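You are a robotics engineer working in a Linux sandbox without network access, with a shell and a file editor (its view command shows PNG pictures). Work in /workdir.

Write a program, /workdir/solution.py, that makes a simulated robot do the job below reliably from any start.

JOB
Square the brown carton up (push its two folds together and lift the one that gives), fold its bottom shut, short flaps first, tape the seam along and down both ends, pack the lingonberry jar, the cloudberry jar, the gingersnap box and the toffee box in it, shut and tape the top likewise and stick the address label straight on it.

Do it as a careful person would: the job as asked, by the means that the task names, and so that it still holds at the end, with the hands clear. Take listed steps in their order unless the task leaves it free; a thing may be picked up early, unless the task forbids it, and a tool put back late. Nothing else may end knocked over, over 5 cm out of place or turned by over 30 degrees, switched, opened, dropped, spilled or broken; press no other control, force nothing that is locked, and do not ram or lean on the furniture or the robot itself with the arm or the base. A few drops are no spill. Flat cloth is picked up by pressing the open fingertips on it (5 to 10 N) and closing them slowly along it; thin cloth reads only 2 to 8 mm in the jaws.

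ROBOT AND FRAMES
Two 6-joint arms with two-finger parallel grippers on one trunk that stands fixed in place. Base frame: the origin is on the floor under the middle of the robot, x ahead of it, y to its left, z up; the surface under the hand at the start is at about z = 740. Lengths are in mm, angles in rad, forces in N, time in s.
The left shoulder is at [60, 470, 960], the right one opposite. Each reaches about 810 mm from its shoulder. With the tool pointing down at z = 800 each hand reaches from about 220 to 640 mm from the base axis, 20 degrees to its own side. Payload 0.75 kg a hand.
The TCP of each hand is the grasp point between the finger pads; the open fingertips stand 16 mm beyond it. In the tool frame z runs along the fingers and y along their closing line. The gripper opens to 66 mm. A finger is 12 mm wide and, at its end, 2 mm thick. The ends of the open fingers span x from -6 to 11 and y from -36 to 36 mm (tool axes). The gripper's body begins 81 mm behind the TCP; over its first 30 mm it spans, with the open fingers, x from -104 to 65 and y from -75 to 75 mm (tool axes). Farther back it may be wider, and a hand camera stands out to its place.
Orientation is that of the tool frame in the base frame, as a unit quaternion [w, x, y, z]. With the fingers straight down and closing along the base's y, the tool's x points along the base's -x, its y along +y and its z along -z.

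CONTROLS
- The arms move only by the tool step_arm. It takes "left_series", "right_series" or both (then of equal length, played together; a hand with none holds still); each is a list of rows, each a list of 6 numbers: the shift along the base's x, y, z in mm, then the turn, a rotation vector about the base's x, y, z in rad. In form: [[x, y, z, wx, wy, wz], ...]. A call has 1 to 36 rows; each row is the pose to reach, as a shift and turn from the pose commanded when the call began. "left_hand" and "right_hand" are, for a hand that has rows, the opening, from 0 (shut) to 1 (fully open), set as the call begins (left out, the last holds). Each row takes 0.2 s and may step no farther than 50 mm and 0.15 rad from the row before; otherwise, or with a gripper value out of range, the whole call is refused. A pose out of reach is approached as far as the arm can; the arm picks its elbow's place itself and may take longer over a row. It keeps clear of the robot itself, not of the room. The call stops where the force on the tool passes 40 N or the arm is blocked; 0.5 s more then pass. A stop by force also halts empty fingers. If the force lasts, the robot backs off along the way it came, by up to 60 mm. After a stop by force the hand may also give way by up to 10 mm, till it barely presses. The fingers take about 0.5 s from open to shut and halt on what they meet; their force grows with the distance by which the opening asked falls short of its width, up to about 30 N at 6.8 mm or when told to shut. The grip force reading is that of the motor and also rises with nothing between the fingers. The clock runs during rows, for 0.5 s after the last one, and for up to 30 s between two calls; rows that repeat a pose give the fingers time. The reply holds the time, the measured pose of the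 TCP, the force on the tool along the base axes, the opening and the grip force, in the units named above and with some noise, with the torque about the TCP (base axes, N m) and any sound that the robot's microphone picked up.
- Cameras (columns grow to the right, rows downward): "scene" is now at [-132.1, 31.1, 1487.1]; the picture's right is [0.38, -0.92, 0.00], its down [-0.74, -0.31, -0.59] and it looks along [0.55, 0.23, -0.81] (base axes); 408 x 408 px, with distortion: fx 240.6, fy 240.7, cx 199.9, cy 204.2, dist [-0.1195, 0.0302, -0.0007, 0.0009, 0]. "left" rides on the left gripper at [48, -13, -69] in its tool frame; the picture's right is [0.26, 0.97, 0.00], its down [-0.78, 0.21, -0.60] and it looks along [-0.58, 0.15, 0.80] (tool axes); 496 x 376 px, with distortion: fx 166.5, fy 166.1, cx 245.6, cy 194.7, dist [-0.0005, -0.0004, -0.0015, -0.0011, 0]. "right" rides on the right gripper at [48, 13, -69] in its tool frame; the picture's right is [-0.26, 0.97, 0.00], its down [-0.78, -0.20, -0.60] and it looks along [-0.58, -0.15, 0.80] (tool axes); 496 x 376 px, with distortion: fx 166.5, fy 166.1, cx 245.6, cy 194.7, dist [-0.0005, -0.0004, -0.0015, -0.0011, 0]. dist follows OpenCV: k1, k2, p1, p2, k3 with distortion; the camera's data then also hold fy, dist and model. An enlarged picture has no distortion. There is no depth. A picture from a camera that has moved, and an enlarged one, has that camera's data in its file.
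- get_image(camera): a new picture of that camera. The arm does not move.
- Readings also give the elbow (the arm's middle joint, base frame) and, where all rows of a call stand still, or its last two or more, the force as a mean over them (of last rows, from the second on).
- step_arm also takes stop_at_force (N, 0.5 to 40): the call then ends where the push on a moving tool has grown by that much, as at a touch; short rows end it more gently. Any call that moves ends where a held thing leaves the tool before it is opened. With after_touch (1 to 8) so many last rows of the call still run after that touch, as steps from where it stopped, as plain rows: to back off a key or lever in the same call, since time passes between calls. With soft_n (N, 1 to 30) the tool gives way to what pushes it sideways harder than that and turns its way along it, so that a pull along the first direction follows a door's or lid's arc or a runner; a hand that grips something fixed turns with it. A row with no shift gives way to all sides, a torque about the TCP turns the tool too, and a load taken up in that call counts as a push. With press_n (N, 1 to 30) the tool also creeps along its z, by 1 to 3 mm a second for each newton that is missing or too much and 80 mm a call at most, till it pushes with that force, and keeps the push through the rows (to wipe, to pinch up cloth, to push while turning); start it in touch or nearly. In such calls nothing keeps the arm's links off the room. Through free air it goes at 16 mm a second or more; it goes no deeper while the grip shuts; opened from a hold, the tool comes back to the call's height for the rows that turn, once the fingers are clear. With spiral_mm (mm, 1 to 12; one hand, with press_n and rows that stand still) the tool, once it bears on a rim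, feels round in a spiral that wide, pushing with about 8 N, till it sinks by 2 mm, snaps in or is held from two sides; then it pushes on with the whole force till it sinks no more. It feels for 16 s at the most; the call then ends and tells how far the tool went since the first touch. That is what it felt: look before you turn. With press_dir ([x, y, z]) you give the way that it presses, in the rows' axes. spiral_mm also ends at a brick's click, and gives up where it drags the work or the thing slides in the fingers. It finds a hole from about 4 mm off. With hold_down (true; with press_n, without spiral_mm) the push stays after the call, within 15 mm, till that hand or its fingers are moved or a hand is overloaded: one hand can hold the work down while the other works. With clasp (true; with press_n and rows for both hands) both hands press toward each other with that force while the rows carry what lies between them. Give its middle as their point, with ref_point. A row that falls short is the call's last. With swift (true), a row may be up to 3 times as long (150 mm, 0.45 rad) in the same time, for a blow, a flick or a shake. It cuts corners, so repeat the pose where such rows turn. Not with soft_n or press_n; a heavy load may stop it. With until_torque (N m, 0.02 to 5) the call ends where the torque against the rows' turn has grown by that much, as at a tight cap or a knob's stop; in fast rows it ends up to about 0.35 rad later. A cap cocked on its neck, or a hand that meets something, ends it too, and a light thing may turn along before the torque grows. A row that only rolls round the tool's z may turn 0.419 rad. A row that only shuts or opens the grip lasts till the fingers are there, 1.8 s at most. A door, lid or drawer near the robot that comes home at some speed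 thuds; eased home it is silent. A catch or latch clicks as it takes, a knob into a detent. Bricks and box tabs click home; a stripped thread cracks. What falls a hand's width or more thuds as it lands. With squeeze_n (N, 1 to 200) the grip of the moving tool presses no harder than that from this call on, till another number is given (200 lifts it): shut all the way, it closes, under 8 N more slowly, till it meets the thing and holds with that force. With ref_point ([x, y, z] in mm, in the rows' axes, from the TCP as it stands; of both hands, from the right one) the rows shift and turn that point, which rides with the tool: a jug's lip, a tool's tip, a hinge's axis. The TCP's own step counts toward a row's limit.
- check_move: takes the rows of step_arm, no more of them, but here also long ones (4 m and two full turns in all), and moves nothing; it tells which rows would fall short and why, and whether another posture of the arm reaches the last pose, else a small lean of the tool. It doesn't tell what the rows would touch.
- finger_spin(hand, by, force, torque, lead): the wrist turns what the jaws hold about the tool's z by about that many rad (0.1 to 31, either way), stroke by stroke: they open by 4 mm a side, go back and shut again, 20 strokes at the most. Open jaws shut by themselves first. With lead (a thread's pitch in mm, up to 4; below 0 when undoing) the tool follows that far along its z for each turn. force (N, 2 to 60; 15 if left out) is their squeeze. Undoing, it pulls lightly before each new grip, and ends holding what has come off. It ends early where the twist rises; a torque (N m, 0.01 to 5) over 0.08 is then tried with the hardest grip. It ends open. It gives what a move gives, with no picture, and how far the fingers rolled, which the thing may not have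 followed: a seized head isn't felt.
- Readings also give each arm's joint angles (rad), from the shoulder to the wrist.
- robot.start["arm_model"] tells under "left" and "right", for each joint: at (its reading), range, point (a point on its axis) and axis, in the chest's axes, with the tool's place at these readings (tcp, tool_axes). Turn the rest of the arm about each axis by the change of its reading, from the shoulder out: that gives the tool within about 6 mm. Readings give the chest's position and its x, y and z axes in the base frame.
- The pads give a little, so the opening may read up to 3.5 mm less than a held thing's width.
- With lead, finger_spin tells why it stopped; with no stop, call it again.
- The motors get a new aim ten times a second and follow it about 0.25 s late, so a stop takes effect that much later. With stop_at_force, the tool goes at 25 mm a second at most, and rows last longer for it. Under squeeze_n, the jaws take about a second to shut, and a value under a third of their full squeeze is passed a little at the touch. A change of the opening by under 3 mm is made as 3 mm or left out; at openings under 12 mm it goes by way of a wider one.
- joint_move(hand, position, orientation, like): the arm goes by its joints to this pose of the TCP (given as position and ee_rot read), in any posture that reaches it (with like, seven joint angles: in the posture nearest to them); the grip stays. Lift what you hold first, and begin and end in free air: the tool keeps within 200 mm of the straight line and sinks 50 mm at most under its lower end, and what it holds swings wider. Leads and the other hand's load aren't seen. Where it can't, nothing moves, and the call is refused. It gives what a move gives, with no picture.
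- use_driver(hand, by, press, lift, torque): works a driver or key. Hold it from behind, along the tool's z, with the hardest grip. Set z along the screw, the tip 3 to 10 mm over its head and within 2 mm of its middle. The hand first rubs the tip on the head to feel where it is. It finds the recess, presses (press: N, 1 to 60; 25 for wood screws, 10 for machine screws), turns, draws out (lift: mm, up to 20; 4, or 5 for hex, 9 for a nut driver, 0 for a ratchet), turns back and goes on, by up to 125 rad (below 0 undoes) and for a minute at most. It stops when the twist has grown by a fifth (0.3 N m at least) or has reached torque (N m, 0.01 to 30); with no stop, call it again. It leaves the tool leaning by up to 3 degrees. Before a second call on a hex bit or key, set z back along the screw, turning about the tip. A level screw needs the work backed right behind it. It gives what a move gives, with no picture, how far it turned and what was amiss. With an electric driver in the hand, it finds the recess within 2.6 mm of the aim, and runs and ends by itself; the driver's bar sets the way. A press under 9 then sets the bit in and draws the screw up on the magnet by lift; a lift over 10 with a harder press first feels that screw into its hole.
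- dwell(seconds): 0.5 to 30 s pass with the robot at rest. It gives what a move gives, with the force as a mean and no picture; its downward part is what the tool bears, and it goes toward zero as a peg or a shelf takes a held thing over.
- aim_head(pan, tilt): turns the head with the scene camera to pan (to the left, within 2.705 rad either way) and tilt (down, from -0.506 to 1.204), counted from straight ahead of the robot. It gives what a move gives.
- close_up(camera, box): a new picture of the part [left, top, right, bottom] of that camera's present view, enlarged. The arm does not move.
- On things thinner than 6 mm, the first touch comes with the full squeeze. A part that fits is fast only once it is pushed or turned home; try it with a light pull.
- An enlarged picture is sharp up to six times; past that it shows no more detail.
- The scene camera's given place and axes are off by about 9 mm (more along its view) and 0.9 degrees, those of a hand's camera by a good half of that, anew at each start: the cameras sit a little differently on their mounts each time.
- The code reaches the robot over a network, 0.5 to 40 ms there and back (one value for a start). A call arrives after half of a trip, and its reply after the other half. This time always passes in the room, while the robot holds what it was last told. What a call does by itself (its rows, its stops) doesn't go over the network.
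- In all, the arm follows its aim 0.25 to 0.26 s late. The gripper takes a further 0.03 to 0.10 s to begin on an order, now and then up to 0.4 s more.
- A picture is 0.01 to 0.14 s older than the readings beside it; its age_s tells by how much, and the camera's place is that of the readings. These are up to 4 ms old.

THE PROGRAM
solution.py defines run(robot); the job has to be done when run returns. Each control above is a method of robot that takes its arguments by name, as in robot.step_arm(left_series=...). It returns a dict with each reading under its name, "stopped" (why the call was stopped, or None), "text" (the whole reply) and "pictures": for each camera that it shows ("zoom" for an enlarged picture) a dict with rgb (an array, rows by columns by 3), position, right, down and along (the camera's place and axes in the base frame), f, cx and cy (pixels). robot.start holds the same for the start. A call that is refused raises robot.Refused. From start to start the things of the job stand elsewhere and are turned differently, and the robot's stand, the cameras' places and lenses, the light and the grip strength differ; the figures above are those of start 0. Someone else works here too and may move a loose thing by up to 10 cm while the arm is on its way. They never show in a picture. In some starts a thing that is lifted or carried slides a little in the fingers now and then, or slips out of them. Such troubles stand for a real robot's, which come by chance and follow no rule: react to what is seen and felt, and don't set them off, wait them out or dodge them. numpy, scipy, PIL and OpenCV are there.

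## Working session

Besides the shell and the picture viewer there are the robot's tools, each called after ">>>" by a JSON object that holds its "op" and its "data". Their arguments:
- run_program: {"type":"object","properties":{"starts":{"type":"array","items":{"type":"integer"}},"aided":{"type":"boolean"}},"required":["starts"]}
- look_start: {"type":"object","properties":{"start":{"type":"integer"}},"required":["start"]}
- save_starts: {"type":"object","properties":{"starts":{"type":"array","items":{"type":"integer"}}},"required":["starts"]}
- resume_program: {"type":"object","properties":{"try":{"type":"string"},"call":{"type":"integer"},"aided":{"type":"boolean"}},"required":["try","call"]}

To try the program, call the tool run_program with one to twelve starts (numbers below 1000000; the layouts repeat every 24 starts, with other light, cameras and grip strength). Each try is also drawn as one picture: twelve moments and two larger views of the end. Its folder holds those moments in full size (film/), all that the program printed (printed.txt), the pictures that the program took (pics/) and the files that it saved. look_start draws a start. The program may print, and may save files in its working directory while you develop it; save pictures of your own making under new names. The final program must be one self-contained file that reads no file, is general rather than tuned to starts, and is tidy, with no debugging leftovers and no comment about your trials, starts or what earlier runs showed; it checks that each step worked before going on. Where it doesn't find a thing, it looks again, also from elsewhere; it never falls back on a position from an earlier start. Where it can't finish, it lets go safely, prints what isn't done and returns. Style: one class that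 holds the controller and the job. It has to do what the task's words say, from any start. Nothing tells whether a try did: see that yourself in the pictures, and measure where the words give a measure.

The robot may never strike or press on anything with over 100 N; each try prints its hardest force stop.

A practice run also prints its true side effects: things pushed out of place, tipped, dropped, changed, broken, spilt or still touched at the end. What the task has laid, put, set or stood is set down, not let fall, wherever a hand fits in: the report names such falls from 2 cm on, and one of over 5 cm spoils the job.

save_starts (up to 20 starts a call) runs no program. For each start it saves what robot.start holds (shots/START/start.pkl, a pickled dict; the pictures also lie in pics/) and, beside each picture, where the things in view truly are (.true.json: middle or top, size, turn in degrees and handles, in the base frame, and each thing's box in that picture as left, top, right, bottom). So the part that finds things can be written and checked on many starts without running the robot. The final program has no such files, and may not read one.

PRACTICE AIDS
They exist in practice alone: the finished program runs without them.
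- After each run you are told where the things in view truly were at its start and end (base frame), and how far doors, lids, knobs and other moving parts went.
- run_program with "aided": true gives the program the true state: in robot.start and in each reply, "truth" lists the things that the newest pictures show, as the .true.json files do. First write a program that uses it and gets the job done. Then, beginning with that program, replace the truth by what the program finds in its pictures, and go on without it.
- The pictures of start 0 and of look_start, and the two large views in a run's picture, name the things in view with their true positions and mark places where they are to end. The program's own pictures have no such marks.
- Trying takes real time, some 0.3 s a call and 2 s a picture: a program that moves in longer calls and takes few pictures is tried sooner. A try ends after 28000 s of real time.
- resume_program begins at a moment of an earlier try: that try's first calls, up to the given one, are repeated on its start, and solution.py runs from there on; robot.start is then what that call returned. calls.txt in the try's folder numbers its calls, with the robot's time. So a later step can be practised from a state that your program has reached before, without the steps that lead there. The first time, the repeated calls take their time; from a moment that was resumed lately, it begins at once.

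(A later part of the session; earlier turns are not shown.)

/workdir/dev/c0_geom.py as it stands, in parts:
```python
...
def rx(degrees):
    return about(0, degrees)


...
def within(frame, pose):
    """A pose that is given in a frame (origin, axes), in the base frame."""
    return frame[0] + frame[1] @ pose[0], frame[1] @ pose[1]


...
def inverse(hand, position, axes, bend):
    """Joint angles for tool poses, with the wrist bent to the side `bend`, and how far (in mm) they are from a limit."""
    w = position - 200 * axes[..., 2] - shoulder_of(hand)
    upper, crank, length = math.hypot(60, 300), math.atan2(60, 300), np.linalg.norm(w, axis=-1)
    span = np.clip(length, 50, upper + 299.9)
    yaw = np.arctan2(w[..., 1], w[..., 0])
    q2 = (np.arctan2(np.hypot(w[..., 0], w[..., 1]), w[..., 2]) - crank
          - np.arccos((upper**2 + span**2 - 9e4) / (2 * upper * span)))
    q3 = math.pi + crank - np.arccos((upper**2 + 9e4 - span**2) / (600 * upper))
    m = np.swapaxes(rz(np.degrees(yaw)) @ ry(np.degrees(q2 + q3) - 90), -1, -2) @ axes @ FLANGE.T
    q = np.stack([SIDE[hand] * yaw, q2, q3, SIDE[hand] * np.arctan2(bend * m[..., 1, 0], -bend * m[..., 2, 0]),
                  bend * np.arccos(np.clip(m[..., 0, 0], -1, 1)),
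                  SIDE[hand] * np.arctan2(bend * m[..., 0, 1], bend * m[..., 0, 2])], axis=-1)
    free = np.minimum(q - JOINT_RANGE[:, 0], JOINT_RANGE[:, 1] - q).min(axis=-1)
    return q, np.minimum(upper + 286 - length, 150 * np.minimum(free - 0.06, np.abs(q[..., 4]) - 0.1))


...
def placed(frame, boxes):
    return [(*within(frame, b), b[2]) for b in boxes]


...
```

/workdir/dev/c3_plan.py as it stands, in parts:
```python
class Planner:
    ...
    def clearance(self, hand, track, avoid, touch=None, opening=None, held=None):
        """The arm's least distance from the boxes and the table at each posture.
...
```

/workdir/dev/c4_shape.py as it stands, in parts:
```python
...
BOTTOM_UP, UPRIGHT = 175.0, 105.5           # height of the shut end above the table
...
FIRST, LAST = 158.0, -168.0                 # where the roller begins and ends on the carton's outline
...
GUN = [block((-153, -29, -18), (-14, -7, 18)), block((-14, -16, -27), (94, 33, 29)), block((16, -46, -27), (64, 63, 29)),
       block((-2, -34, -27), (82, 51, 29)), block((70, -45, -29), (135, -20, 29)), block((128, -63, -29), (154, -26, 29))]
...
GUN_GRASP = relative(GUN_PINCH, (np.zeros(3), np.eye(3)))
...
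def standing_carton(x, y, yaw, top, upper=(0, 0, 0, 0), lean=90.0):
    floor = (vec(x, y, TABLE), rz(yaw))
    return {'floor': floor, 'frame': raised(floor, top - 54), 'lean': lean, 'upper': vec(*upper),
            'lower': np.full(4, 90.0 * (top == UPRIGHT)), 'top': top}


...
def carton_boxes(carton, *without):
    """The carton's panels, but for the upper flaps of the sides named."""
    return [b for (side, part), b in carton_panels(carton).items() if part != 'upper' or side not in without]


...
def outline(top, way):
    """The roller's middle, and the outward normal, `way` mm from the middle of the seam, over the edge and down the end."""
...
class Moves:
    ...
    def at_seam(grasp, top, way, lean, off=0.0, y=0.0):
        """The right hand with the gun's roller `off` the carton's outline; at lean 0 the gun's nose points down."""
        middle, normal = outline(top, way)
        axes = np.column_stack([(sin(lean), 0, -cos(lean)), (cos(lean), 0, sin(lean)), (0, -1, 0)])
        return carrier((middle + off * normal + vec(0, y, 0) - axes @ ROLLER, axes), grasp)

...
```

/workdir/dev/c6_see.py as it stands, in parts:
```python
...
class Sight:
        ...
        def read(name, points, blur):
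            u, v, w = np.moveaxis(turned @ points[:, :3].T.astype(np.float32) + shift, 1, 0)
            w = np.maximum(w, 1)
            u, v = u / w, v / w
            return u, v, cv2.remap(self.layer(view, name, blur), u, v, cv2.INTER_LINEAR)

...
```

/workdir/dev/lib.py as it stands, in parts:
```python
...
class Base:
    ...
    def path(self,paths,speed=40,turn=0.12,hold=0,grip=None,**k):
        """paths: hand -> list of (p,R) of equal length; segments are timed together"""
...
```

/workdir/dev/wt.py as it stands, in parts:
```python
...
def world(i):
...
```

```bash
cd /workdir/dev; cat dev.py; cat mock.py
```

```text
import pickle, time, json, os
np.set_printoptions(precision=1, suppress=True, linewidth=170)
TRACE=[]
class Dev:
    n=0
    def call(self,name,**k):
        self.n+=1
        try: r=super().call(name,**k)
        except self.robot.Refused as e: print('REFUSED',name,str(e)[:200]); raise
        if not hasattr(self,'truth'): self.truth={}
        self.take_truth(r)
        if 'left_position' in r: TRACE.append(dict(n=self.n,name=name,t=r['time_s'],stop=r['stopped'],heard=self.heard(),floor=getattr(self,'carton',{}).get('floor'),**{h:dict(q=self.joints(h),aim=self.aim[h].copy(),read=self.read_joints(h),slack=self.slack[h].copy(),trim=self.trim[h].copy(),err=self.joint_error[h].copy(),moved=h+'_series' in k,F=np.array(r[h+'_ft_force']),T=np.array(r[h+'_wrist_torque']),w=r[h+'_gripper_width']) for h in HANDS}))
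        if r.get('stopped'): print('STOP',self.n,r['stopped'][:90])
        for l in r['text'].split('\n'):
            if not l.startswith(('time_s','left_','right_','chest','head pan','left joints','right joints','picture','truth','taken','stops so far','stopped in')) and 'heard: rip' not in l and 'times; it has' not in l and l.strip() and name!='check_move' and not self.mock(): print('  >>',self.n,l[:200])
        return r
    def take_truth(self,r):
        if r.get('truth'):
            self.fresh=set()
            for t in r['truth']:
                if getattr(self,'gauge',None):
                    a,d=self.gauge; t=dict(t); f=lambda p:[round(float(v),1) for v in rz(a)@vec(*p)+d]
                    if 'centre' in t: t['centre']=f(t['centre'])
                    if 'yaw' in t: t['yaw']=round(t['yaw']+a,1)
                    if t.get('handles'): t['handles']=[f(h) for h in t['handles']]
                k=t['name'].replace('brown carton ','').replace('brown ',''); self.truth[k]=t; self.fresh.add(k)
    slow=0
    def follow(self,paths,stride=20.0,swing=0.09,grips=None,**k):
        if not self.slow or self.mock(): return super().follow(paths,stride,swing,grips,**k)
        tr=self.trace(paths,stride,swing); n=len(next(iter(tr.values())))
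        for i in range(0,n,self.slow):
            ok=self.play({h:t[i:i+self.slow] for h,t in tr.items()},grips,**k); self.picture('scene'); self.watch()
            if not ok: return False
        return True
    def watch(s):
        c=s.true_carton(); f=s.carton['floor']; r=relative(f,c['floor'])
        print(s.n,'c',r[0][:2],round(yaw_of(r)),s.truth['carton']['tilt'],c['upper'].round(),*[x for h in HANDS for x in (h[0],s.spot(h,TOE).round(),(f[1].T@s.lag(h)).round())])
    def free_way(self,hand,goal,*a):
        t=time.time(); w=super().free_way(hand,goal,*a)
        if getattr(self,'verbose',0) or time.time()-t>3: print('   way',hand,'%.1fs'%(time.time()-t),*[np.degrees(q).round().astype(int) for q in [self.aim[hand]]+w])
        return w
    def show(self,*hs,tag=''):
        for h in hs:
            p,R=self.pose(h)
            print(self.n,tag,h[0],'p',p,'lag',self.lag(h),'rot',np.degrees(turn_of(self.aimed(h)[1]@R.T)),'F',np.round(self.reading[h+'_ft_force']),'w',self.width(h),self.reading[h+'_gripper_force'])
    def cs(self,tag=''):
        ab=lambda k:''.join(w[:2] if i==0 else w[0].upper() for i,w in enumerate(k.split()))
        c=self.truth.get('carton') if 'carton' in self.fresh else None
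        print(self.n,tag,'%.0fs'%self.reading['time_s'],c and (c['centre'],c['yaw'],c['tilt']),' '.join('%s=%d'%(ab(k),t['now']) for k,t in sorted(self.truth.items()) if 'now' in t and k in self.fresh))
    def dump(self,name):
        pickle.dump({k:v for k,v in self.__dict__.items() if k not in('robot','reading','heard','ties','log')},open(name+'.pkl','wb')); print('saved',name,'at call',self.n)
    def snap(self,P,span=450,name=None):
        """scene close-up around a point"""
        if getattr(self,'head',None)!=tuple(self.reading['head pan, tilt']) or not hasattr(self,'ov'):
            self.ov=self.picture('scene'); self.head=tuple(self.reading['head pan, tilt'])
        v=self.corrected('scene',self.ov); u=project(v,P)[0]; r=span/2*v['f']/np.linalg.norm(P-v['position'])
        u=np.clip(u,r+1,407-r)
        z=self.corrected('scene',self.enlarged('scene',(u[0]-r,u[1]-r,u[0]+r,u[1]+r)))
        if name: cv2.imwrite('s%03d_%s.png'%(self.n,name),z['rgb'][...,::-1])
        return z

tcp=lambda tip,R:(tip-16*R[:,2],R)
def gun(roller,travel,theta,dip=0,pinch=vec(-38,-18,-7)):
    t=rz(travel)[:,0]; c,s=math.cos(math.radians(theta)),math.sin(math.radians(theta))
    x=-c*UP-s*t; y=-c*t+s*UP; G=np.column_stack([x,y,np.cross(x,y)])
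    return roller+G@(pinch-vec(141.5,-50.5,0)), G@ry(-dip)@DOWN
def gun_truth(b):
    g=b.truth['blue tape gun']
    if not g['handles']: return vec(0,0,0),np.eye(3)
    C=vec(*g['centre']); d=unit(vec(*g['handles'][0])-C); y=b.pose('right')[1][:,1]
    z=unit(np.cross(-d,y)); G=np.column_stack([-d,np.cross(z,-d),z])@rz(-math.degrees(math.atan2(18,94)))
    return C+G@vec(141.5,-50.5,0),G
def gun_show(b,tag=''):
    r,G=gun_truth(b); p,R=b.pose('right')
    print('    roller',r,'in hand',R.T@(r-p),'twist',np.degrees(turn_of(R.T@G@DOWN)),'qlag',(b.aim['right']-b.joints('right'))*1000,[ (k,v) for k,v in b.truth.items() if 'tape' in k and 'gun' not in k])
def at(point,R,local): return point-R@np.asarray(local,float),R
def cframe(b):
    c=b.truth['carton']; O=vec(*c['centre'][:2],TABLE); Rc=rz(c['yaw']); return (lambda x,y,z:O+Rc@vec(x,y,z)),c['yaw']
def cpose(b):
    """carton axes (x along the long walls, y toward the top flaps, z from front wall to back wall) and the front wall's centre"""
    T=b.truth; c=vec(*T['carton']['centre']); g=lambda k:vec(*T[k]['centre'])
    return c
def flaps(b,tag=''):
    b.picture('scene'); b.cs(tag)
def sframe(b):
    """standing carton: W(x along, y across, z) about its middle"""
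    c=b.truth['carton']; yaw=c['yaw']; t=b.truth['right wall']['now'] if 'right wall' in b.fresh else b.truth['left wall']['now']
    up=1 if c['centre'][2]>830 else -1
    O=vec(*c['centre'][:2],TABLE)+rz(yaw)@vec(70*math.cos(math.radians(t)),up*71.75,0)
    return (lambda x,y,z:O+rz(yaw)@vec(x,y,z)),yaw
def gun_grasp(b):
    b.picture('scene')
    if type(b.robot).__name__=='Mock': return getattr(b,'grasp',None) or (vec(-159,-31,111),ry(38.3)@DOWN)
    r,G=gun_truth(b); p,R=b.pose('right'); b.grasp=(R.T@(r-p),R.T@G); return b.grasp
def gun2(grasp,roller,travel,theta):
    t=rz(travel)[:,0]; c,s=math.cos(math.radians(theta)),math.sin(math.radians(theta))
    x=-c*UP-s*t; y=-c*t+s*UP; R=np.column_stack([x,y,np.cross(x,y)])@grasp[1].T
    return roller-R@grasp[0],R
def gun_rel(b,W,yaw,tag=''):
    r,G=gun_truth(b); p,R=b.pose('right'); Y=rz(yaw); T=b.truth; g=Y.T@G
    print(b.n,tag,'roller',Y.T@(r-W(0,0,0)),'phi %.0f side %.0f skew %.0f'%(math.degrees(math.atan2(g[0,0],-g[2,0])),math.degrees(math.asin(g[2,2])),math.degrees(math.asin(g[0,2]))),'inhand',R.T@(r-p),'lag',b.lag('right'),'F',np.round(Y.T@b.reading['right_ft_force']),'w',b.width('right'),'| cart',T['carton']['centre'],T['carton']['yaw'],T['carton']['tilt'],[T[k+' bottom flap']['now'] for k in('front','back')],[(k,v) for k,v in T.items() if 'tape' in k and 'gun' not in k])

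LEAF={0:(175,116,318,117),1:(241,96,385,83),2:(185,92,325,71),3:(218,71,362,50),4:(215,94,357,80),5:(216,85,357,86),6:(218,64,358,80),7:(234,104,378,84),8:(233,55,372,90),9:(215,87,357,89),10:(210,107,348,81),11:(184,105,322,122),12:(172,100,307,128),13:(255,103,395,77),14:(176,52,318,75),15:(217,113,355,96),16:(253,88,394,98),17:(215,107,355,103),18:(162,81,302,63),19:(166,85,306,104),20:(230,78,370,80),21:(250,52,395,53),22:(235,82,376,101),23:(172,65,312,78)}
class Truth:
    """perception stand-ins"""
    def note(s,name,score,frame):
        k={'label':'address label','gun':'blue tape gun','board':'preserve board'}.get(name,name); t=s.truth.get(k)
        if 'jar' in k and t: t=min([s.truth[j] for j in ITEMS[2:]],key=lambda t:np.linalg.norm(frame[0]-t['centre']))
        if s.joint_error['left'].any() and score<0.55 and name!='board': print('  ',name[:8],'%.2f'%score,*([(frame[0]-t['centre'])[:2],'' if 'jar' in k else round(wrap(yaw_of(frame)-t['yaw'],180),1)] if t else [frame[0][:2]]),end='\n' if name==ITEMS[3] else ';')
    def set_gauge(s):
        P=[(s.things[n][0][:2],vec(*s.truth[k]['centre'][:2])) for n,k in (('carton','carton'),('label','address label'),('gun','blue tape gun'),('toffee box',)*2,('gingersnap box',)*2) if n in s.things and k in s.truth]
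        A,Bq=map(np.array,zip(*P)); f=lambda x:(Bq@rz(x[0])[:2,:2].T+x[1:]-A).ravel()
        x=least_squares(f,np.zeros(3),loss='cauchy').x; s.gauge=(x[0],vec(*x[1:],0)); print('gauge',x,f(x)); s.picture('scene')
    def mock(s): return type(s.robot).__name__=='Mock'
    def true_world(s,i):
        T=s.truth; fr=lambda t:(vec(*t['centre']),rz(t['yaw']))
        s.set_thing('board',fr(T['preserve board'])); s.things['label']=fr(T['address label'])
        s.things.update({k:fr(T[k]) for k in ITEMS})
        for k in ITEMS: s.world[k]=item_boxes(k,s.things[k])
        if 'address label' in T: s.world['label']=placed(fr(T['address label']),[block((-60,-35,-75),(60,85,0)),block((-38,-57,-2),(38,0,0))])
        s.things['gun']=fr(T['blue tape gun']); s.world['gun']=placed(s.things['gun'],GUN)
        u=LEAF[i]; p,q=vec(900-3*u[1],700-3*u[0],TABLE),vec(900-3*u[3],700-3*u[2],TABLE)
        s.world['leaflet']=placed(((p+q)/2,rz(bearing(q-p))@rx(-15)),[block((-215,0,0),(215,20,280))])
    def true_carton(s):
        T=s.truth; c=T['carton']; yaw=c['yaw']; x,y,z=c['centre']
        t=[T[k]['now'] for k in('right wall','left wall') if k in s.fresh] or [T.get('left wall',{'now':88})['now']]; t=t[0]
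        now=lambda k,e:T.get('%s %s flap'%(k,e),{'now':0})['now']
        if c['tilt']<45: return lying_carton(x,y,yaw,t)
        if c['tilt']>135:
            o=vec(x,y,0)+rz(yaw)@vec(70*cos(t),0,0); k=lying_carton(*(o-rz(yaw)@vec(70*cos(t),0,0))[:2],yaw,t,True); k['upper']=vec(*[now(a,'top') for a in('back','right','front','left')]); return k
        up=1 if z>830 else -1; o=vec(x,y,0)+rz(yaw)@vec(70*cos(t),up*71.75,0)
        if up>0: return standing_carton(o[0],o[1],yaw,BOTTOM_UP,[now(a,'bottom') for a in('front','right','back','left')],t)
        return standing_carton(o[0],o[1],yaw,UPRIGHT,[now(a,'top') for a in('back','right','front','left')],180-t)
    def record(s,tag,P,span=430,**more):
        z=s.snap(P,span,tag); s.picture('scene') if 0 else 0
        if not s.mock(): pickle.dump(dict(tag=tag,view=z,**more,things=dict(s.things),held=dict(s.held),wood=s.wood,truth={k:dict(v) for k,v in s.truth.items()},fresh=set(s.fresh),prior=getattr(s,'carton',None),q={h:s.joints(h) for h in HANDS},open={h:s.width(h) for h in HANDS},grasp=s.grasp,world=dict(s.world)),open('d%03d_%s.pkl'%(s.n,tag),'wb'))
    def probe(s,tag):
        s.picture('scene'); s.record(tag,s.carton['frame'][0]); s.cs(tag); print('    lag',s.lag('left'),s.lag('right'))
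    def see_items(s,name=None):
        s.picture('scene')
        if s.mock(): return
        fr=set(s.fresh); s.record('items',s.things[name or ITEMS[0]][0],300); s.fresh=fr
        for k in ITEMS:
            if k in s.fresh: t=s.truth[k]; s.things[k]=vec(*t['centre']),rz(t['yaw']); s.world[k]=item_boxes(k,s.things[k])
        if name: print('   in carton',name,name in s.fresh,relative(s.carton['floor'],s.things[name])[0],round(yaw_of(relative(s.carton['floor'],s.things[name]))),s.truth[name]['tilt'])
    def see_carton(s):
        s.picture('scene')
        if s.mock(): s.set_carton(getattr(s,'carton',None) or s.true_carton()); return
        fr=set(s.fresh); c=s.true_carton(); s.record('carton',c['frame'][0]); s.fresh=fr; s.set_carton(c); print(s.n,'%.0fs carton'%s.reading['time_s'],c['floor'][0][:2],round(bearing(c['floor'][1][:,0])),'tilt',s.truth['carton']['tilt'],'lean',c['lean'],c['upper'])
    def clasp_rep(s,k):
        s.picture('scene'); T=s.truth; c=T['carton']; print('   clasp',k,c['centre'],c['yaw'],c['tilt'],'%.0f'%s.reach_across(),s.lag('left'),s.lag('right'))
    def see_label(s):
        s.picture('scene'); t=s.truth['address label']; s.things['label']=vec(*t['centre']),rz(t['yaw'])
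    def lab(s,tag):
        s.picture('scene'); t=s.truth['address label']; p=s.pose('left'); s.snap(vec(*t['centre']),240,tag)
        print(s.n,tag,'label' in ' '.join(s.fresh),'in hand',relative(p,(vec(*t['centre']),np.eye(3)))[0],'on carton',relative(s.carton['floor'],(vec(*t['centre']),np.eye(3)))[0],'yaw',round(t['yaw']-yaw_of(s.carton['floor'])),t['tilt'],'lag',s.lag('left'),'w',s.width('left'))
    def see_gun(s):
        s.picture('scene'); g=s.truth['blue tape gun']; s.record('gun',vec(*g['centre'])); s.things['gun']=vec(*g['centre']),rz(g['yaw']); s.world['gun']=placed(s.things['gun'],GUN); print(s.n,'gun',g['centre'],g['yaw'],g['tilt'])
    def true_grasp(s):
        s.picture('scene')
        if s.mock(): return GUN_GRASP
        g=s.truth['blue tape gun']; C=vec(*g['centre']); d=unit(vec(*g['handles'][0])-C); p,R=s.pose('right'); y=R@GUN_GRASP[1][:,1]
        z=unit(np.cross(-d,y)); G=np.column_stack([-d,np.cross(z,-d),z])@rz(-math.degrees(math.atan2(18,94)))
        return relative((p,R),(C,G))
    def see_grasp(s):
        g=s.true_grasp()
        if not s.mock():
            v=s.corrected('right',s.picture('right')); s.record('grasp',within(s.pose('right'),g)[0],400,hand=v,true=g); s.picture('scene')
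        s.grasp=g; s.held['right']=placed(s.grasp,GUN); s.show_grasp(s.grasp)
    def show_grasp(s,g,tag=''):
        print(s.n,tag,'grasp: roller',g[0]+g[1]@ROLLER,'turn',np.degrees(turn_of(g[1]@GUN_GRASP[1].T)),'q',np.degrees(s.joints('right')).round(),'w',s.width('right'))
    def gun_rep(s,tag):
        g=s.true_grasp(); fl=s.carton['floor']; loc=lambda pose,g:relative(fl,within(within(pose,g),(ROLLER,np.eye(3))))
        t,r,a=loc(s.pose('right'),g),loc(s.pose('right'),s.grasp),loc(s.aimed('right'),s.grasp); c=s.carton if s.mock() else s.true_carton()
        print(s.n,tag,'aim',a[0],'read',r[0],'true',t[0],'phi %.0f side %.0f'%(math.degrees(math.atan2(t[1][0,0],-t[1][2,0])),math.degrees(math.asin(t[1][2,2]))),'| cart',relative(fl,c['floor'])[0][:2],round(bearing(c['floor'][1][:,0])),s.truth['carton']['tilt'],c['upper'][[0,2]])
        s.log=getattr(s,'log',[])+[dict(tag=tag,aim=s.aim['right'].copy(),sent=s.sent['right'].copy(),read=s.read_joints('right'),err=s.joint_error['right'],slack=s.slack['right'].copy(),g=g,grasp=s.grasp,floor=fl,top=s.carton['top'],F=s.reading['right_ft_force'],T=s.reading['right_wrist_torque'])]
LAYC= {0: [434.0, 280.0], 1: [506.0, 215.0], 2: [508.0, 156.0], 3: [518.0, 107.0], 4: [507.0, 249.0], 5: [534.0, 130.0], 6: [517.0, 141.0], 7: [467.0, 62.0], 8: [518.0, 76.0], 9: [484.0, 130.0], 10: [458.0, 92.0], 11: [427.0, 140.0], 12: [446.0, 340.0], 13: [504.0, 106.0], 14: [529.0, 271.0], 15: [519.0, 170.0], 16: [474.0, 16.0], 17: [446.0, 111.0], 18: [515.0, 246.0], 19: [467.0, 262.0], 20: [537.0, 179.0], 21: [592.0, 36.0], 22: [520.0, 124.0], 23: [497.0, 199.0]}
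def layout_of(b): return min(LAYC,key=lambda i:np.hypot(*(vec(*LAYC[i])-b.truth['address label']['centre'][:2])))
def quiet(f):
    def run(robot):
        import contextlib,traceback,sys
        if type(robot).__name__=='Mock': return f(robot)
        out=sys.stdout
        with open('log.txt','w',buffering=1) as o, contextlib.redirect_stdout(o):
            try: f(robot); print('END')
            except Exception as e:
                tb=traceback.extract_tb(e.__traceback__); print('EXC',repr(e),[(t.name,t.lineno) for t in tb][-5:])
        pickle.dump(TRACE,open('trace.pkl','wb'))
        print(''.join(open('log.txt').readlines()[-1:]))
    return run
#!/usr/bin/env python3
"""kinematic dry run of ../solution.py: mock.py START [state.pkl]"""
import sys,pickle,json,runpy,os,io,contextlib,traceback
import numpy as np
from c0_geom import *
class Refused(Exception): pass
class Mock:
    Refused=Refused
    def __init__(s,i,st):
        s.start=pickle.load(open(f'/workdir/shots/{i}/start.pkl','rb')); th={}
        for c in('scene','left','right'):
            for t in json.load(open(f'/workdir/shots/{i}/pics/000_{c}.true.json'))['things']: th[t['name']]=t
        if i==8: th['blue tape gun']={'name':'blue tape gun','centre':[427,-540,769],'yaw':-9,'tilt':0,'foot_top_z':[0,0],'handles':[]}
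        if st and st.get('truth'): th.update({t['name']:t for t in st['truth'].values()})
        s.start['truth']=list(th.values()); s.r=dict(s.start); s.pics=s.start['pictures']; s.t=0
        s.q={h:np.delete(np.array(s.r[h+'_joint angles']),2) for h in HANDS}
        if st and 'sent' in st:
            s.q=dict(st['sent']); s.start=s.rep()
    def rep(s):
        r=dict(s.r); r['time_s']=s.t; r['text']='heard: rip'
        for h in HANDS: r[h+'_joint angles']=list(np.insert(s.q[h],2,0)); r[h+'_position']=list(forward(h,s.q[h])[0])
        for h in HANDS: r[h+'_ft_force']=[0,0,min(20,5*max(0,766-forward(h,s.q[h])[0][2]))]
        return r
    def step_arm(s,**k):
        n=0
        for h in HANDS:
            if h+'_hand' in k: s.r[h+'_gripper_width']=66*k[h+'_hand']
            if h+'_series' not in k: continue
            p,R=forward(h,s.q[h]); n=len(k[h+'_series']); last=np.zeros(3),np.eye(3)
            for row in k[h+'_series']:
                T=turn(row[3:]); assert np.linalg.norm(row[:3]-last[0])<=50 and np.linalg.norm(turn_of(T@last[1].T))<=.15,'row too long'
                last=np.array(row[:3]),T
                q=min([inverse(h,p+row[:3],T@R,bd)[0] for bd in(1,-1)],key=lambda q:np.abs(q-s.q[h]).sum())
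                if (q<JOINT_RANGE[:,0]).any() or (q>JOINT_RANGE[:,1]).any() or np.linalg.norm(forward(h,q)[0]-p-row[:3])>1: q=None
                if q is None: print('MOCK unreachable',h,p+row[:3],file=sys.stderr)
                else: s.q[h]=q
        s.t+=.2*n+.5
        return s.rep()
    def joint_move(s,hand,position,orientation,like): s.q[hand]=np.delete(np.array(like),2); s.t+=2; return s.rep()
    def get_image(s,camera): return {**s.rep(),'pictures':s.pics}
    def close_up(s,camera,box): return {'text':'','stopped':None,'pictures':{'zoom':s.pics[camera]}}
    def aim_head(s,pan,tilt): return s.rep()
    def dwell(s,seconds): s.t+=seconds; return s.rep()
os.makedirs('/tmp/mock',exist_ok=True); 
g=runpy.run_path('/workdir/solution.py'); os.chdir('/tmp/mock')
m=Mock(int(sys.argv[1]),pickle.load(open(g['STATE'],'rb')) if g.get('STATE') else None)
o=io.StringIO()
for k in('SAG','RUB','RUB_LOADED','GIVE'): setattr(g['B'],k,np.zeros(6))
try:
    with contextlib.redirect_stdout(o): g['run'](m)
    print(o.getvalue()[-6500:] if len(sys.argv)>2 else '','mock ok, %.0f s'%m.t)
except Exception: print(o.getvalue()[-600:]); traceback.print_exc(limit=-5)
```

```bash
cd /workdir/dev; cat wt.py q1.py q2.py e.sh py lg.sh lf.sh x1.py
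```

```text
"""truth worlds for offline planning"""
import runpy,sys,json,pickle,glob,subprocess
import numpy as np
src=''.join(open(f).read() for f in sorted(glob.glob('/workdir/dev/c[0-9]*.py')))
import re
exec(compile(src,'src','exec'))
np.set_printoptions(precision=1, suppress=True, linewidth=170)
Off=type('Off',tuple(globals()[c] for c in re.findall(r'^class (\w+):',src,re.M)[::-1]),{})
LEAF={0:(175,116,318,117),1:(241,96,385,83),2:(185,92,325,71),3:(218,71,362,50),4:(215,94,357,80),5:(216,85,357,86),6:(218,64,358,80),7:(234,104,378,84),8:(233,55,372,90),9:(215,87,357,89),10:(210,107,348,81),11:(184,105,322,122),12:(172,100,307,128),13:(255,103,395,77),14:(176,52,318,75),15:(217,113,355,96),16:(253,88,394,98),17:(215,107,355,103),18:(162,81,302,63),19:(166,85,306,104),20:(230,78,370,80),21:(250,52,395,53),22:(235,82,376,101),23:(172,65,312,78)}
def truth(i):
    th={}
    for c in('scene','left','right'):
        for t in json.load(open(f'/workdir/shots/{i}/pics/000_{c}.true.json'))['things']: th[t['name'].replace('brown carton ','').replace('brown ','')]=t
    f=glob.glob(f'/workdir/runs/*_start{96+i}/survey.pkl')
    if f: th.update(pickle.load(open(f[0],'rb'))['truth'])
    return th
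def world(i):
    T=truth(i); b=Off(); b.world={}; b.things={}; b.wood={}; b.grasp=None; b.opening=dict.fromkeys(HANDS,66.); b.held={h:[] for h in HANDS}; b.T=T
    fr=lambda t:(vec(*t['centre']),rz(t['yaw']))
    b.set_thing('board',fr(T['preserve board']))
    for k in ITEMS: b.set_thing(k,fr(T[k]))
    l=T['address label']; b.set_thing('label',fr(l))
    c=T.get('carton') or {'centre':[T['inside top']['centre'][0]+45,T['inside top']['centre'][1],742],'yaw':T['inside top']['yaw']}; b.c0=c
    g=T.get('blue tape gun') or {'centre':[c['centre'][0]+25,c['centre'][1]-365,769],'yaw':5}; b.gun=fr(g); b.set_thing('gun',b.gun)
    if i in LEAF:
        u=LEAF[i]; p,q=vec(900-3*u[1],700-3*u[0],TABLE),vec(900-3*u[3],700-3*u[2],TABLE)
    else: p,q=vec(c['centre'][0]+235,c['centre'][1]+170,TABLE),vec(c['centre'][0]+235,c['centre'][1]-250,TABLE)
    b.world['leaflet']=placed(((p+q)/2,rz(bearing(q-p))@rx(-15)),[block((-215,0,0),(215,20,280))])
    return b
def diag(b,paths,touch=None,openings={},held={},without=()):
    out=[]; tr={}
    for h,poses in subdivide(paths,30,.17).items():
        o=[inverse(h,*poses,bd) for bd in(1,-1)]; k=int(o[1][1].min()-4>o[0][1].min()); q,room=o[k]; tr[h]=q; j=room.argmin()
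        s='%s%s room %.0f@%d/%d q%s'%(h[0],'+-'[k],room.min(),j,len(room),np.degrees(q[j]).round().astype(int))
        for n,bx in [('body',b.BODY),('table',[])]+[(n,v) for n,v in b.world.items() if n not in without]:
            c=b.clearance(h,q,bx,[] if touch is not None else None,openings.get(h),held.get(h))
            t=b.clearance(h,q,[],[] if touch is not None else None,openings.get(h),held.get(h))
            if c.min()<20 and (n=='table' or c.min()<t.min()): s+=' %s %.0f@%d'%(n[:6],c.min(),c.argmin())
        if touch: c=b.clearance(h,q,[],touch,openings.get(h),held.get(h)); s+=' touch %.0f@%d'%(c.min(),c.argmin())
        out.append(s)
    if len(tr)==2:
        c=[b.clearance('left',[tr['left'][k]],[],b.arm_boxes('right',tr['right'][k],openings.get('right'),held.get('right')),openings.get('left'),[])[0] for k in range(len(tr['left']))]
        out.append('arms %.0f@%d'%(min(c),np.argmin(c)))
    return ' | '.join(out)
from wt import *
from multiprocessing import Pool
def f(i):
    b=world(i); r,c=b.working_place(BOTTOM_UP); r2,c2=b.working_place(UPRIGHT)
    return i,r,c,r2,c2
if __name__=='__main__':
    with Pool(2) as p: R=p.map(f,range(24))
    pickle.dump(R,open('wp.pkl','wb'))
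    print(' | '.join('%d: %.0f %s %.0f; %.0f %s %.0f'%(i,r,c['floor'][0][:2].astype(int),yaw_of(c['floor']),r2,c2['floor'][0][:2].astype(int),yaw_of(c2['floor'])) for i,r,c,r2,c2 in R))
from wt import *
import time
from multiprocessing import Pool
def f(i):
    b=world(i); t=time.process_time(); c=b.c0; flat=lying_carton(*c['centre'][:2],c['yaw'],2.0); b.set_carton(flat)
    r,found=b.squaring_place(flat); t1=time.process_time()-t
    if not found: return '%d none'%i
    p,shove=found; s='%d: (%d %d %d)->(%d %d %d) sh%d r%.0f %.0fs'%(i,*c['centre'][:2],c['yaw'],*p['floor'][0][:2],yaw_of(p['floor']),shove,r,t1)
    L=squared(p,shove+30); b.set_carton(L); r,q=b.turning_place(L,BOTTOM_UP)
    s+=' | turn r%.0f %s'%(r,'here' if q is L else q and '(%d %d %d) k%s'%(*q['floor'][0][:2],yaw_of(q['floor']),b.choose(b.pinch_ways(L,q),b.obstacles('carton'),[],20,openings=dict.fromkeys(HANDS,30))[1]))
    g=b.choose(b.gun_ways(b.gun),b.obstacles('carton','gun'),[],5,openings={'right':45},bends={'right':1})
    return s+' | gun %.0f %s %.0fs'%(g[0],g[1],time.process_time()-t)
if __name__=='__main__':
    with Pool(2) as p: print('\n'.join(p.map(f,range(24),1)))
#!/bin/bash
cd /workdir/dev; (echo "from ed import *"; cat) | python3 -
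#!/bin/bash
# py: runs stdin with the dev folder on the path
cd /workdir/dev; (echo "from ld import *"; cat) | OMP_NUM_THREADS=1 python3 - "$@"
#!/bin/bash
# lg.sh [start] [pattern to drop]: log of the newest run
d=$(ls -d /workdir/runs/*_start${1:-*} | tail -1); echo $d; grep -v "^left \(30\|None\)\|^right \(30\|None\)" $d/log.txt | cut -c1-${W:-190}
#!/bin/bash
# lf.sh START N: tail of the log without routine lines
W=${W:-170} ./lg.sh $1 | grep -v "^saved\|^==\|lag \[.*\]$\|level\|^ties\|^missing\|^gauge\|   up \|dwell\|^/work" | tail -${2:-20}
def run(robot):
    b=B(robot)
    b.fold_short_flaps(); b.dump('sf'); b.slow=2
    b.fold_long_flaps()
```

```bash
cd /workdir/dev; ./e.sh <<'EOF'
sub('c0_geom.py',"    return q, np.minimum(upper + 286 - length, 150","    reach = upper + 286 - length\n    return q, np.minimum(np.minimum(reach, 0.4 * reach), 150")
EOF
cat > q3.py <<'EOF'
from wt import *
b=world(8); b.world={}
gun=placed(GUN_GRASP,GUN)
def room(c,lean,tilt,last=LAST):
    top=c['top']; path=[]
    for p in ((-125, lean, 12), (-134, lean, -5), (last, lean)):
        pose=b.at_seam(GUN_GRASP,top,*p); m=outline(top,p[0])[0]; R=rx(-tilt)
        path.append(within(c['floor'],(m+R@(pose[0]-m),R@pose[1])))
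    q,r=inverse('right',*map(np.array,zip(*path)),-1)
    return min(r.min(),99), b.clearance('right',q,b.BODY,carton_boxes({**c,'upper':np.full(4,90.)}),22,gun).min()+6
for top in (UPRIGHT,BOTTOM_UP):
  for lean,tilt in ((74,0),(82,0),(82,15)):
    print(top,lean,tilt)
    for yaw in (-45,-60,-75):
        print(' yaw',yaw,' | '.join('y%d: '%y+' '.join('%3d/%3d'%room(standing_carton(x,y,yaw,top),lean,tilt) for x in (320,370,420)) for y in (-80,-140,-200)))
EOF
python3 q3.py
```

```text
105.5 74 0
 yaw -45 y-80:  45/-32  47/-32  47/-27 | y-140:  61/-32  63/-32  63/-27 | y-200:  57/-32  62/-32  67/-27
 yaw -60 y-80:  14/-32  15/-27  14/ -3 | y-140:  38/-32  39/-27  38/ -3 | y-200:  56/-32  57/-27  56/ -3
 yaw -75 y-80: -49/-23 -49/  3 -49/ 10 | y-140:   7/-23   6/  2   2/  8 | y-200:  34/-23  33/  2  30/  8
105.5 82 0
 yaw -45 y-80:  33/-56  35/-56  36/-48 | y-140:  49/-56  51/-56  51/-48 | y-200:  55/-56  58/-56  62/-48
 yaw -60 y-80:   1/-56   2/-48   1/-13 | y-140:  26/-56  27/-48  26/-13 | y-200:  44/-56  45/-48  44/-13
 yaw -75 y-80: -54/-32 -54/-10 -54/ -7 | y-140:  -6/-32  -7/-11 -12/-11 | y-200:  21/-32  21/-11  18/-11
105.5 82 15
 yaw -45 y-80:  42/-36  45/-36  45/-29 | y-140:  66/-36  68/-36  68/-29 | y-200:  82/-36  83/-36  83/-29
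 yaw -60 y-80:  11/-36  11/-29  10/ -3 | y-140:  35/-36  35/-29  34/ -3 | y-200:  59/-36  59/-29  58/ -3
 yaw -75 y-80: -42/-24 -45/ 14 -52/ 37 | y-140:   6/-25   4/ 15  -1/ 36 | y-200:  30/-25  29/ 15  25/ 36
175.0 74 0
 yaw -45 y-80:  50/ 36  53/ 36  53/ 36 | y-140:  74/ 36  77/ 36  77/ 36 | y-200:  71/ 36  79/ 36  88/ 36
 yaw -60 y-80:  18/ 36  19/ 36  18/ 41 | y-140:  41/ 36  43/ 36  42/ 41 | y-200:  65/ 36  67/ 36  66/ 41
 yaw -75 y-80: -32/ 36 -32/ 45 -35/ 66 | y-140:  12/ 36  11/ 45   9/ 66 | y-200:  36/ 36  35/ 45  33/ 66
175.0 82 0
 yaw -45 y-80:  47/ 13  50/ 13  51/ 13 | y-140:  71/ 13  74/ 13  75/ 13 | y-200:  67/ 13  73/ 13  81/ 13
 yaw -60 y-80:  14/ 13  16/ 13  15/ 18 | y-140:  38/ 13  40/ 13  39/ 18 | y-200:  62/ 13  64/ 13  63/ 18
 yaw -75 y-80: -38/ 14 -38/ 25 -43/ 58 | y-140:   9/ 13   8/ 25   6/ 57 | y-200:  33/ 13  32/ 25  29/ 57
175.0 82 15
 yaw -45 y-80:  41/ 32  43/ 32  43/ 32 | y-140:  65/ 32  67/ 32  67/ 32 | y-200:  88/ 32  91/ 32  91/ 32
 yaw -60 y-80:  10/ 32  10/ 32   9/ 42 | y-140:  33/ 32  34/ 32  33/ 42 | y-200:  57/ 32  58/ 32  56/ 42
 yaw -75 y-80: -44/ 32 -47/ 45 -54/ 66 | y-140:   5/ 32   4/ 46   1/ 66 | y-200:  29/ 32  28/ 46  24/ 66
```

```bash
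cd /workdir/dev; ls ../runs/08[12]_start134/*.pkl | grep -v "/d[0-9]" | xargs -n20; ./lf.sh 134 22; grep -h "saved" ../runs/082_start134/log.txt | xargs; for d in ../runs/08[12]_* ../runs/07[89]_*; do python3 - $d <<'EOF'
import sys,re
t=open(sys.argv[1]+'/calls.txt').read() if __import__('os').path.exists(sys.argv[1]+'/calls.txt') else ''
print(sys.argv[1][-12:], len(t.splitlines()), end='; ')
EOF
done
```

```text
../runs/081_start134/bot.pkl ../runs/081_start134/cal.pkl ../runs/081_start134/sq.pkl ../runs/081_start134/st.pkl ../runs/081_start134/trace.pkl ../runs/082_start134/bot.pkl ../runs/082_start134/cal.pkl ../runs/082_start134/held175.pkl ../runs/082_start134/sq.pkl ../runs/082_start134/st.pkl ../runs/082_start134/trace.pkl
117 179s carton [335.7 -98.3] -65 tilt 90 lean 83.1 [0.1 0.  0.1 0. ]
fold the short flaps {'left': (0,), 'right': (0,)} 40
126 199s carton [334.3 -96.5] -65 tilt 90 lean 87.5 [-1.5 91.7 -1.5 92.1]
fold a long flap ('left', -1, 0, 50) 30
131 held 206s ([264.1, -125.3, 862.0], np.float64(-64.7), 90) baBF=0 baTF=0 baW=92 frBF=-1 frTF=1 leBF=92 leW=87 riBF=91 riTF=0
fold the other long flap (0, 50) 26
142 232s carton [330.2 -96.5] -68 tilt 90 lean 88.7 [53.1 91.6 44.7 92.1]
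144 gun [395.4, -423.0, 769.0] -0.7 0
take the tape gun (12, 6) 20
tape the right end (-55, (-12, 0, 0, 45)) 27
161 275s carton [327.2 -93.7] -68 tilt 90 lean 88.6 [90.4 91.6 90.4 92. ]
165  grasp: roller [185.5  33.9   4.8] turn [-0.  -3.6  0.2] q [  5.  13. 152. -18. -76.  59.] w 21.8
   stick -9 8.0 heard: rip
170 stuck aim [105.5  -3.  136.2] read [113.5   0.8 135.5] true [114.3   2.7 134.2] phi -54 side -1 | cart [-1.3 -0.5] -68 90 [90.4 90.4]
   deeper (126, -55) -18
173 wall aim [ 96.5  -5.  168.2] read [105.6   0.4 165.1] true [113.5   4.9 149.5] phi -49 side -1 | cart [-1.3 -0.5] -68 90 [90.4 90.4]
   stick -9 8.9 heard: rip
182 top aim [ 20.  -10.5 169. ] read [ 18.4   0.3 186. ] true [ 13.3  -7.5 185.3] phi -3 side -0 | cart [-2.2 -0.2] -68 90 [90.5 90.4]
191 end aim [-95.   -9.1 169. ] read [-95.4  -0.4 186.3] true [-100.7  -10.   185.9] phi 8 side 1 | cart [-5.4  0.2] -68 90 [90.4 90.4]
193 315s carton [325.3 -88.6] -68 tilt 90 lean 88.6 [90.4 91.6 90.4 92.3]
last end 14.292666234276581 58 (10, 35, -50, 35)
EXC Failed('the tape does not take') [('run', 2187), ('run', 2213), ('tape_end', 1681), ('tape', 1669), ('stick', 1622)]
saved cal at call 46 saved cal at call 46 saved sq at call 102 saved st at call 117 saved bot at call 142 saved held175 at call 197
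081_start127 154; 081_start132 109; 081_start134 173; 081_start135 243; 081_start136 202; 081_start137 184; 082_start127 163; 082_start132 162; 082_start134 212; 082_start135 277; 082_start136 74; 082_start137 155; 078_start132 201; 078_start133 538; 078_start134 161; 078_start135 227; 078_start136 113; 078_start137 177; 079_start133 229; 
```

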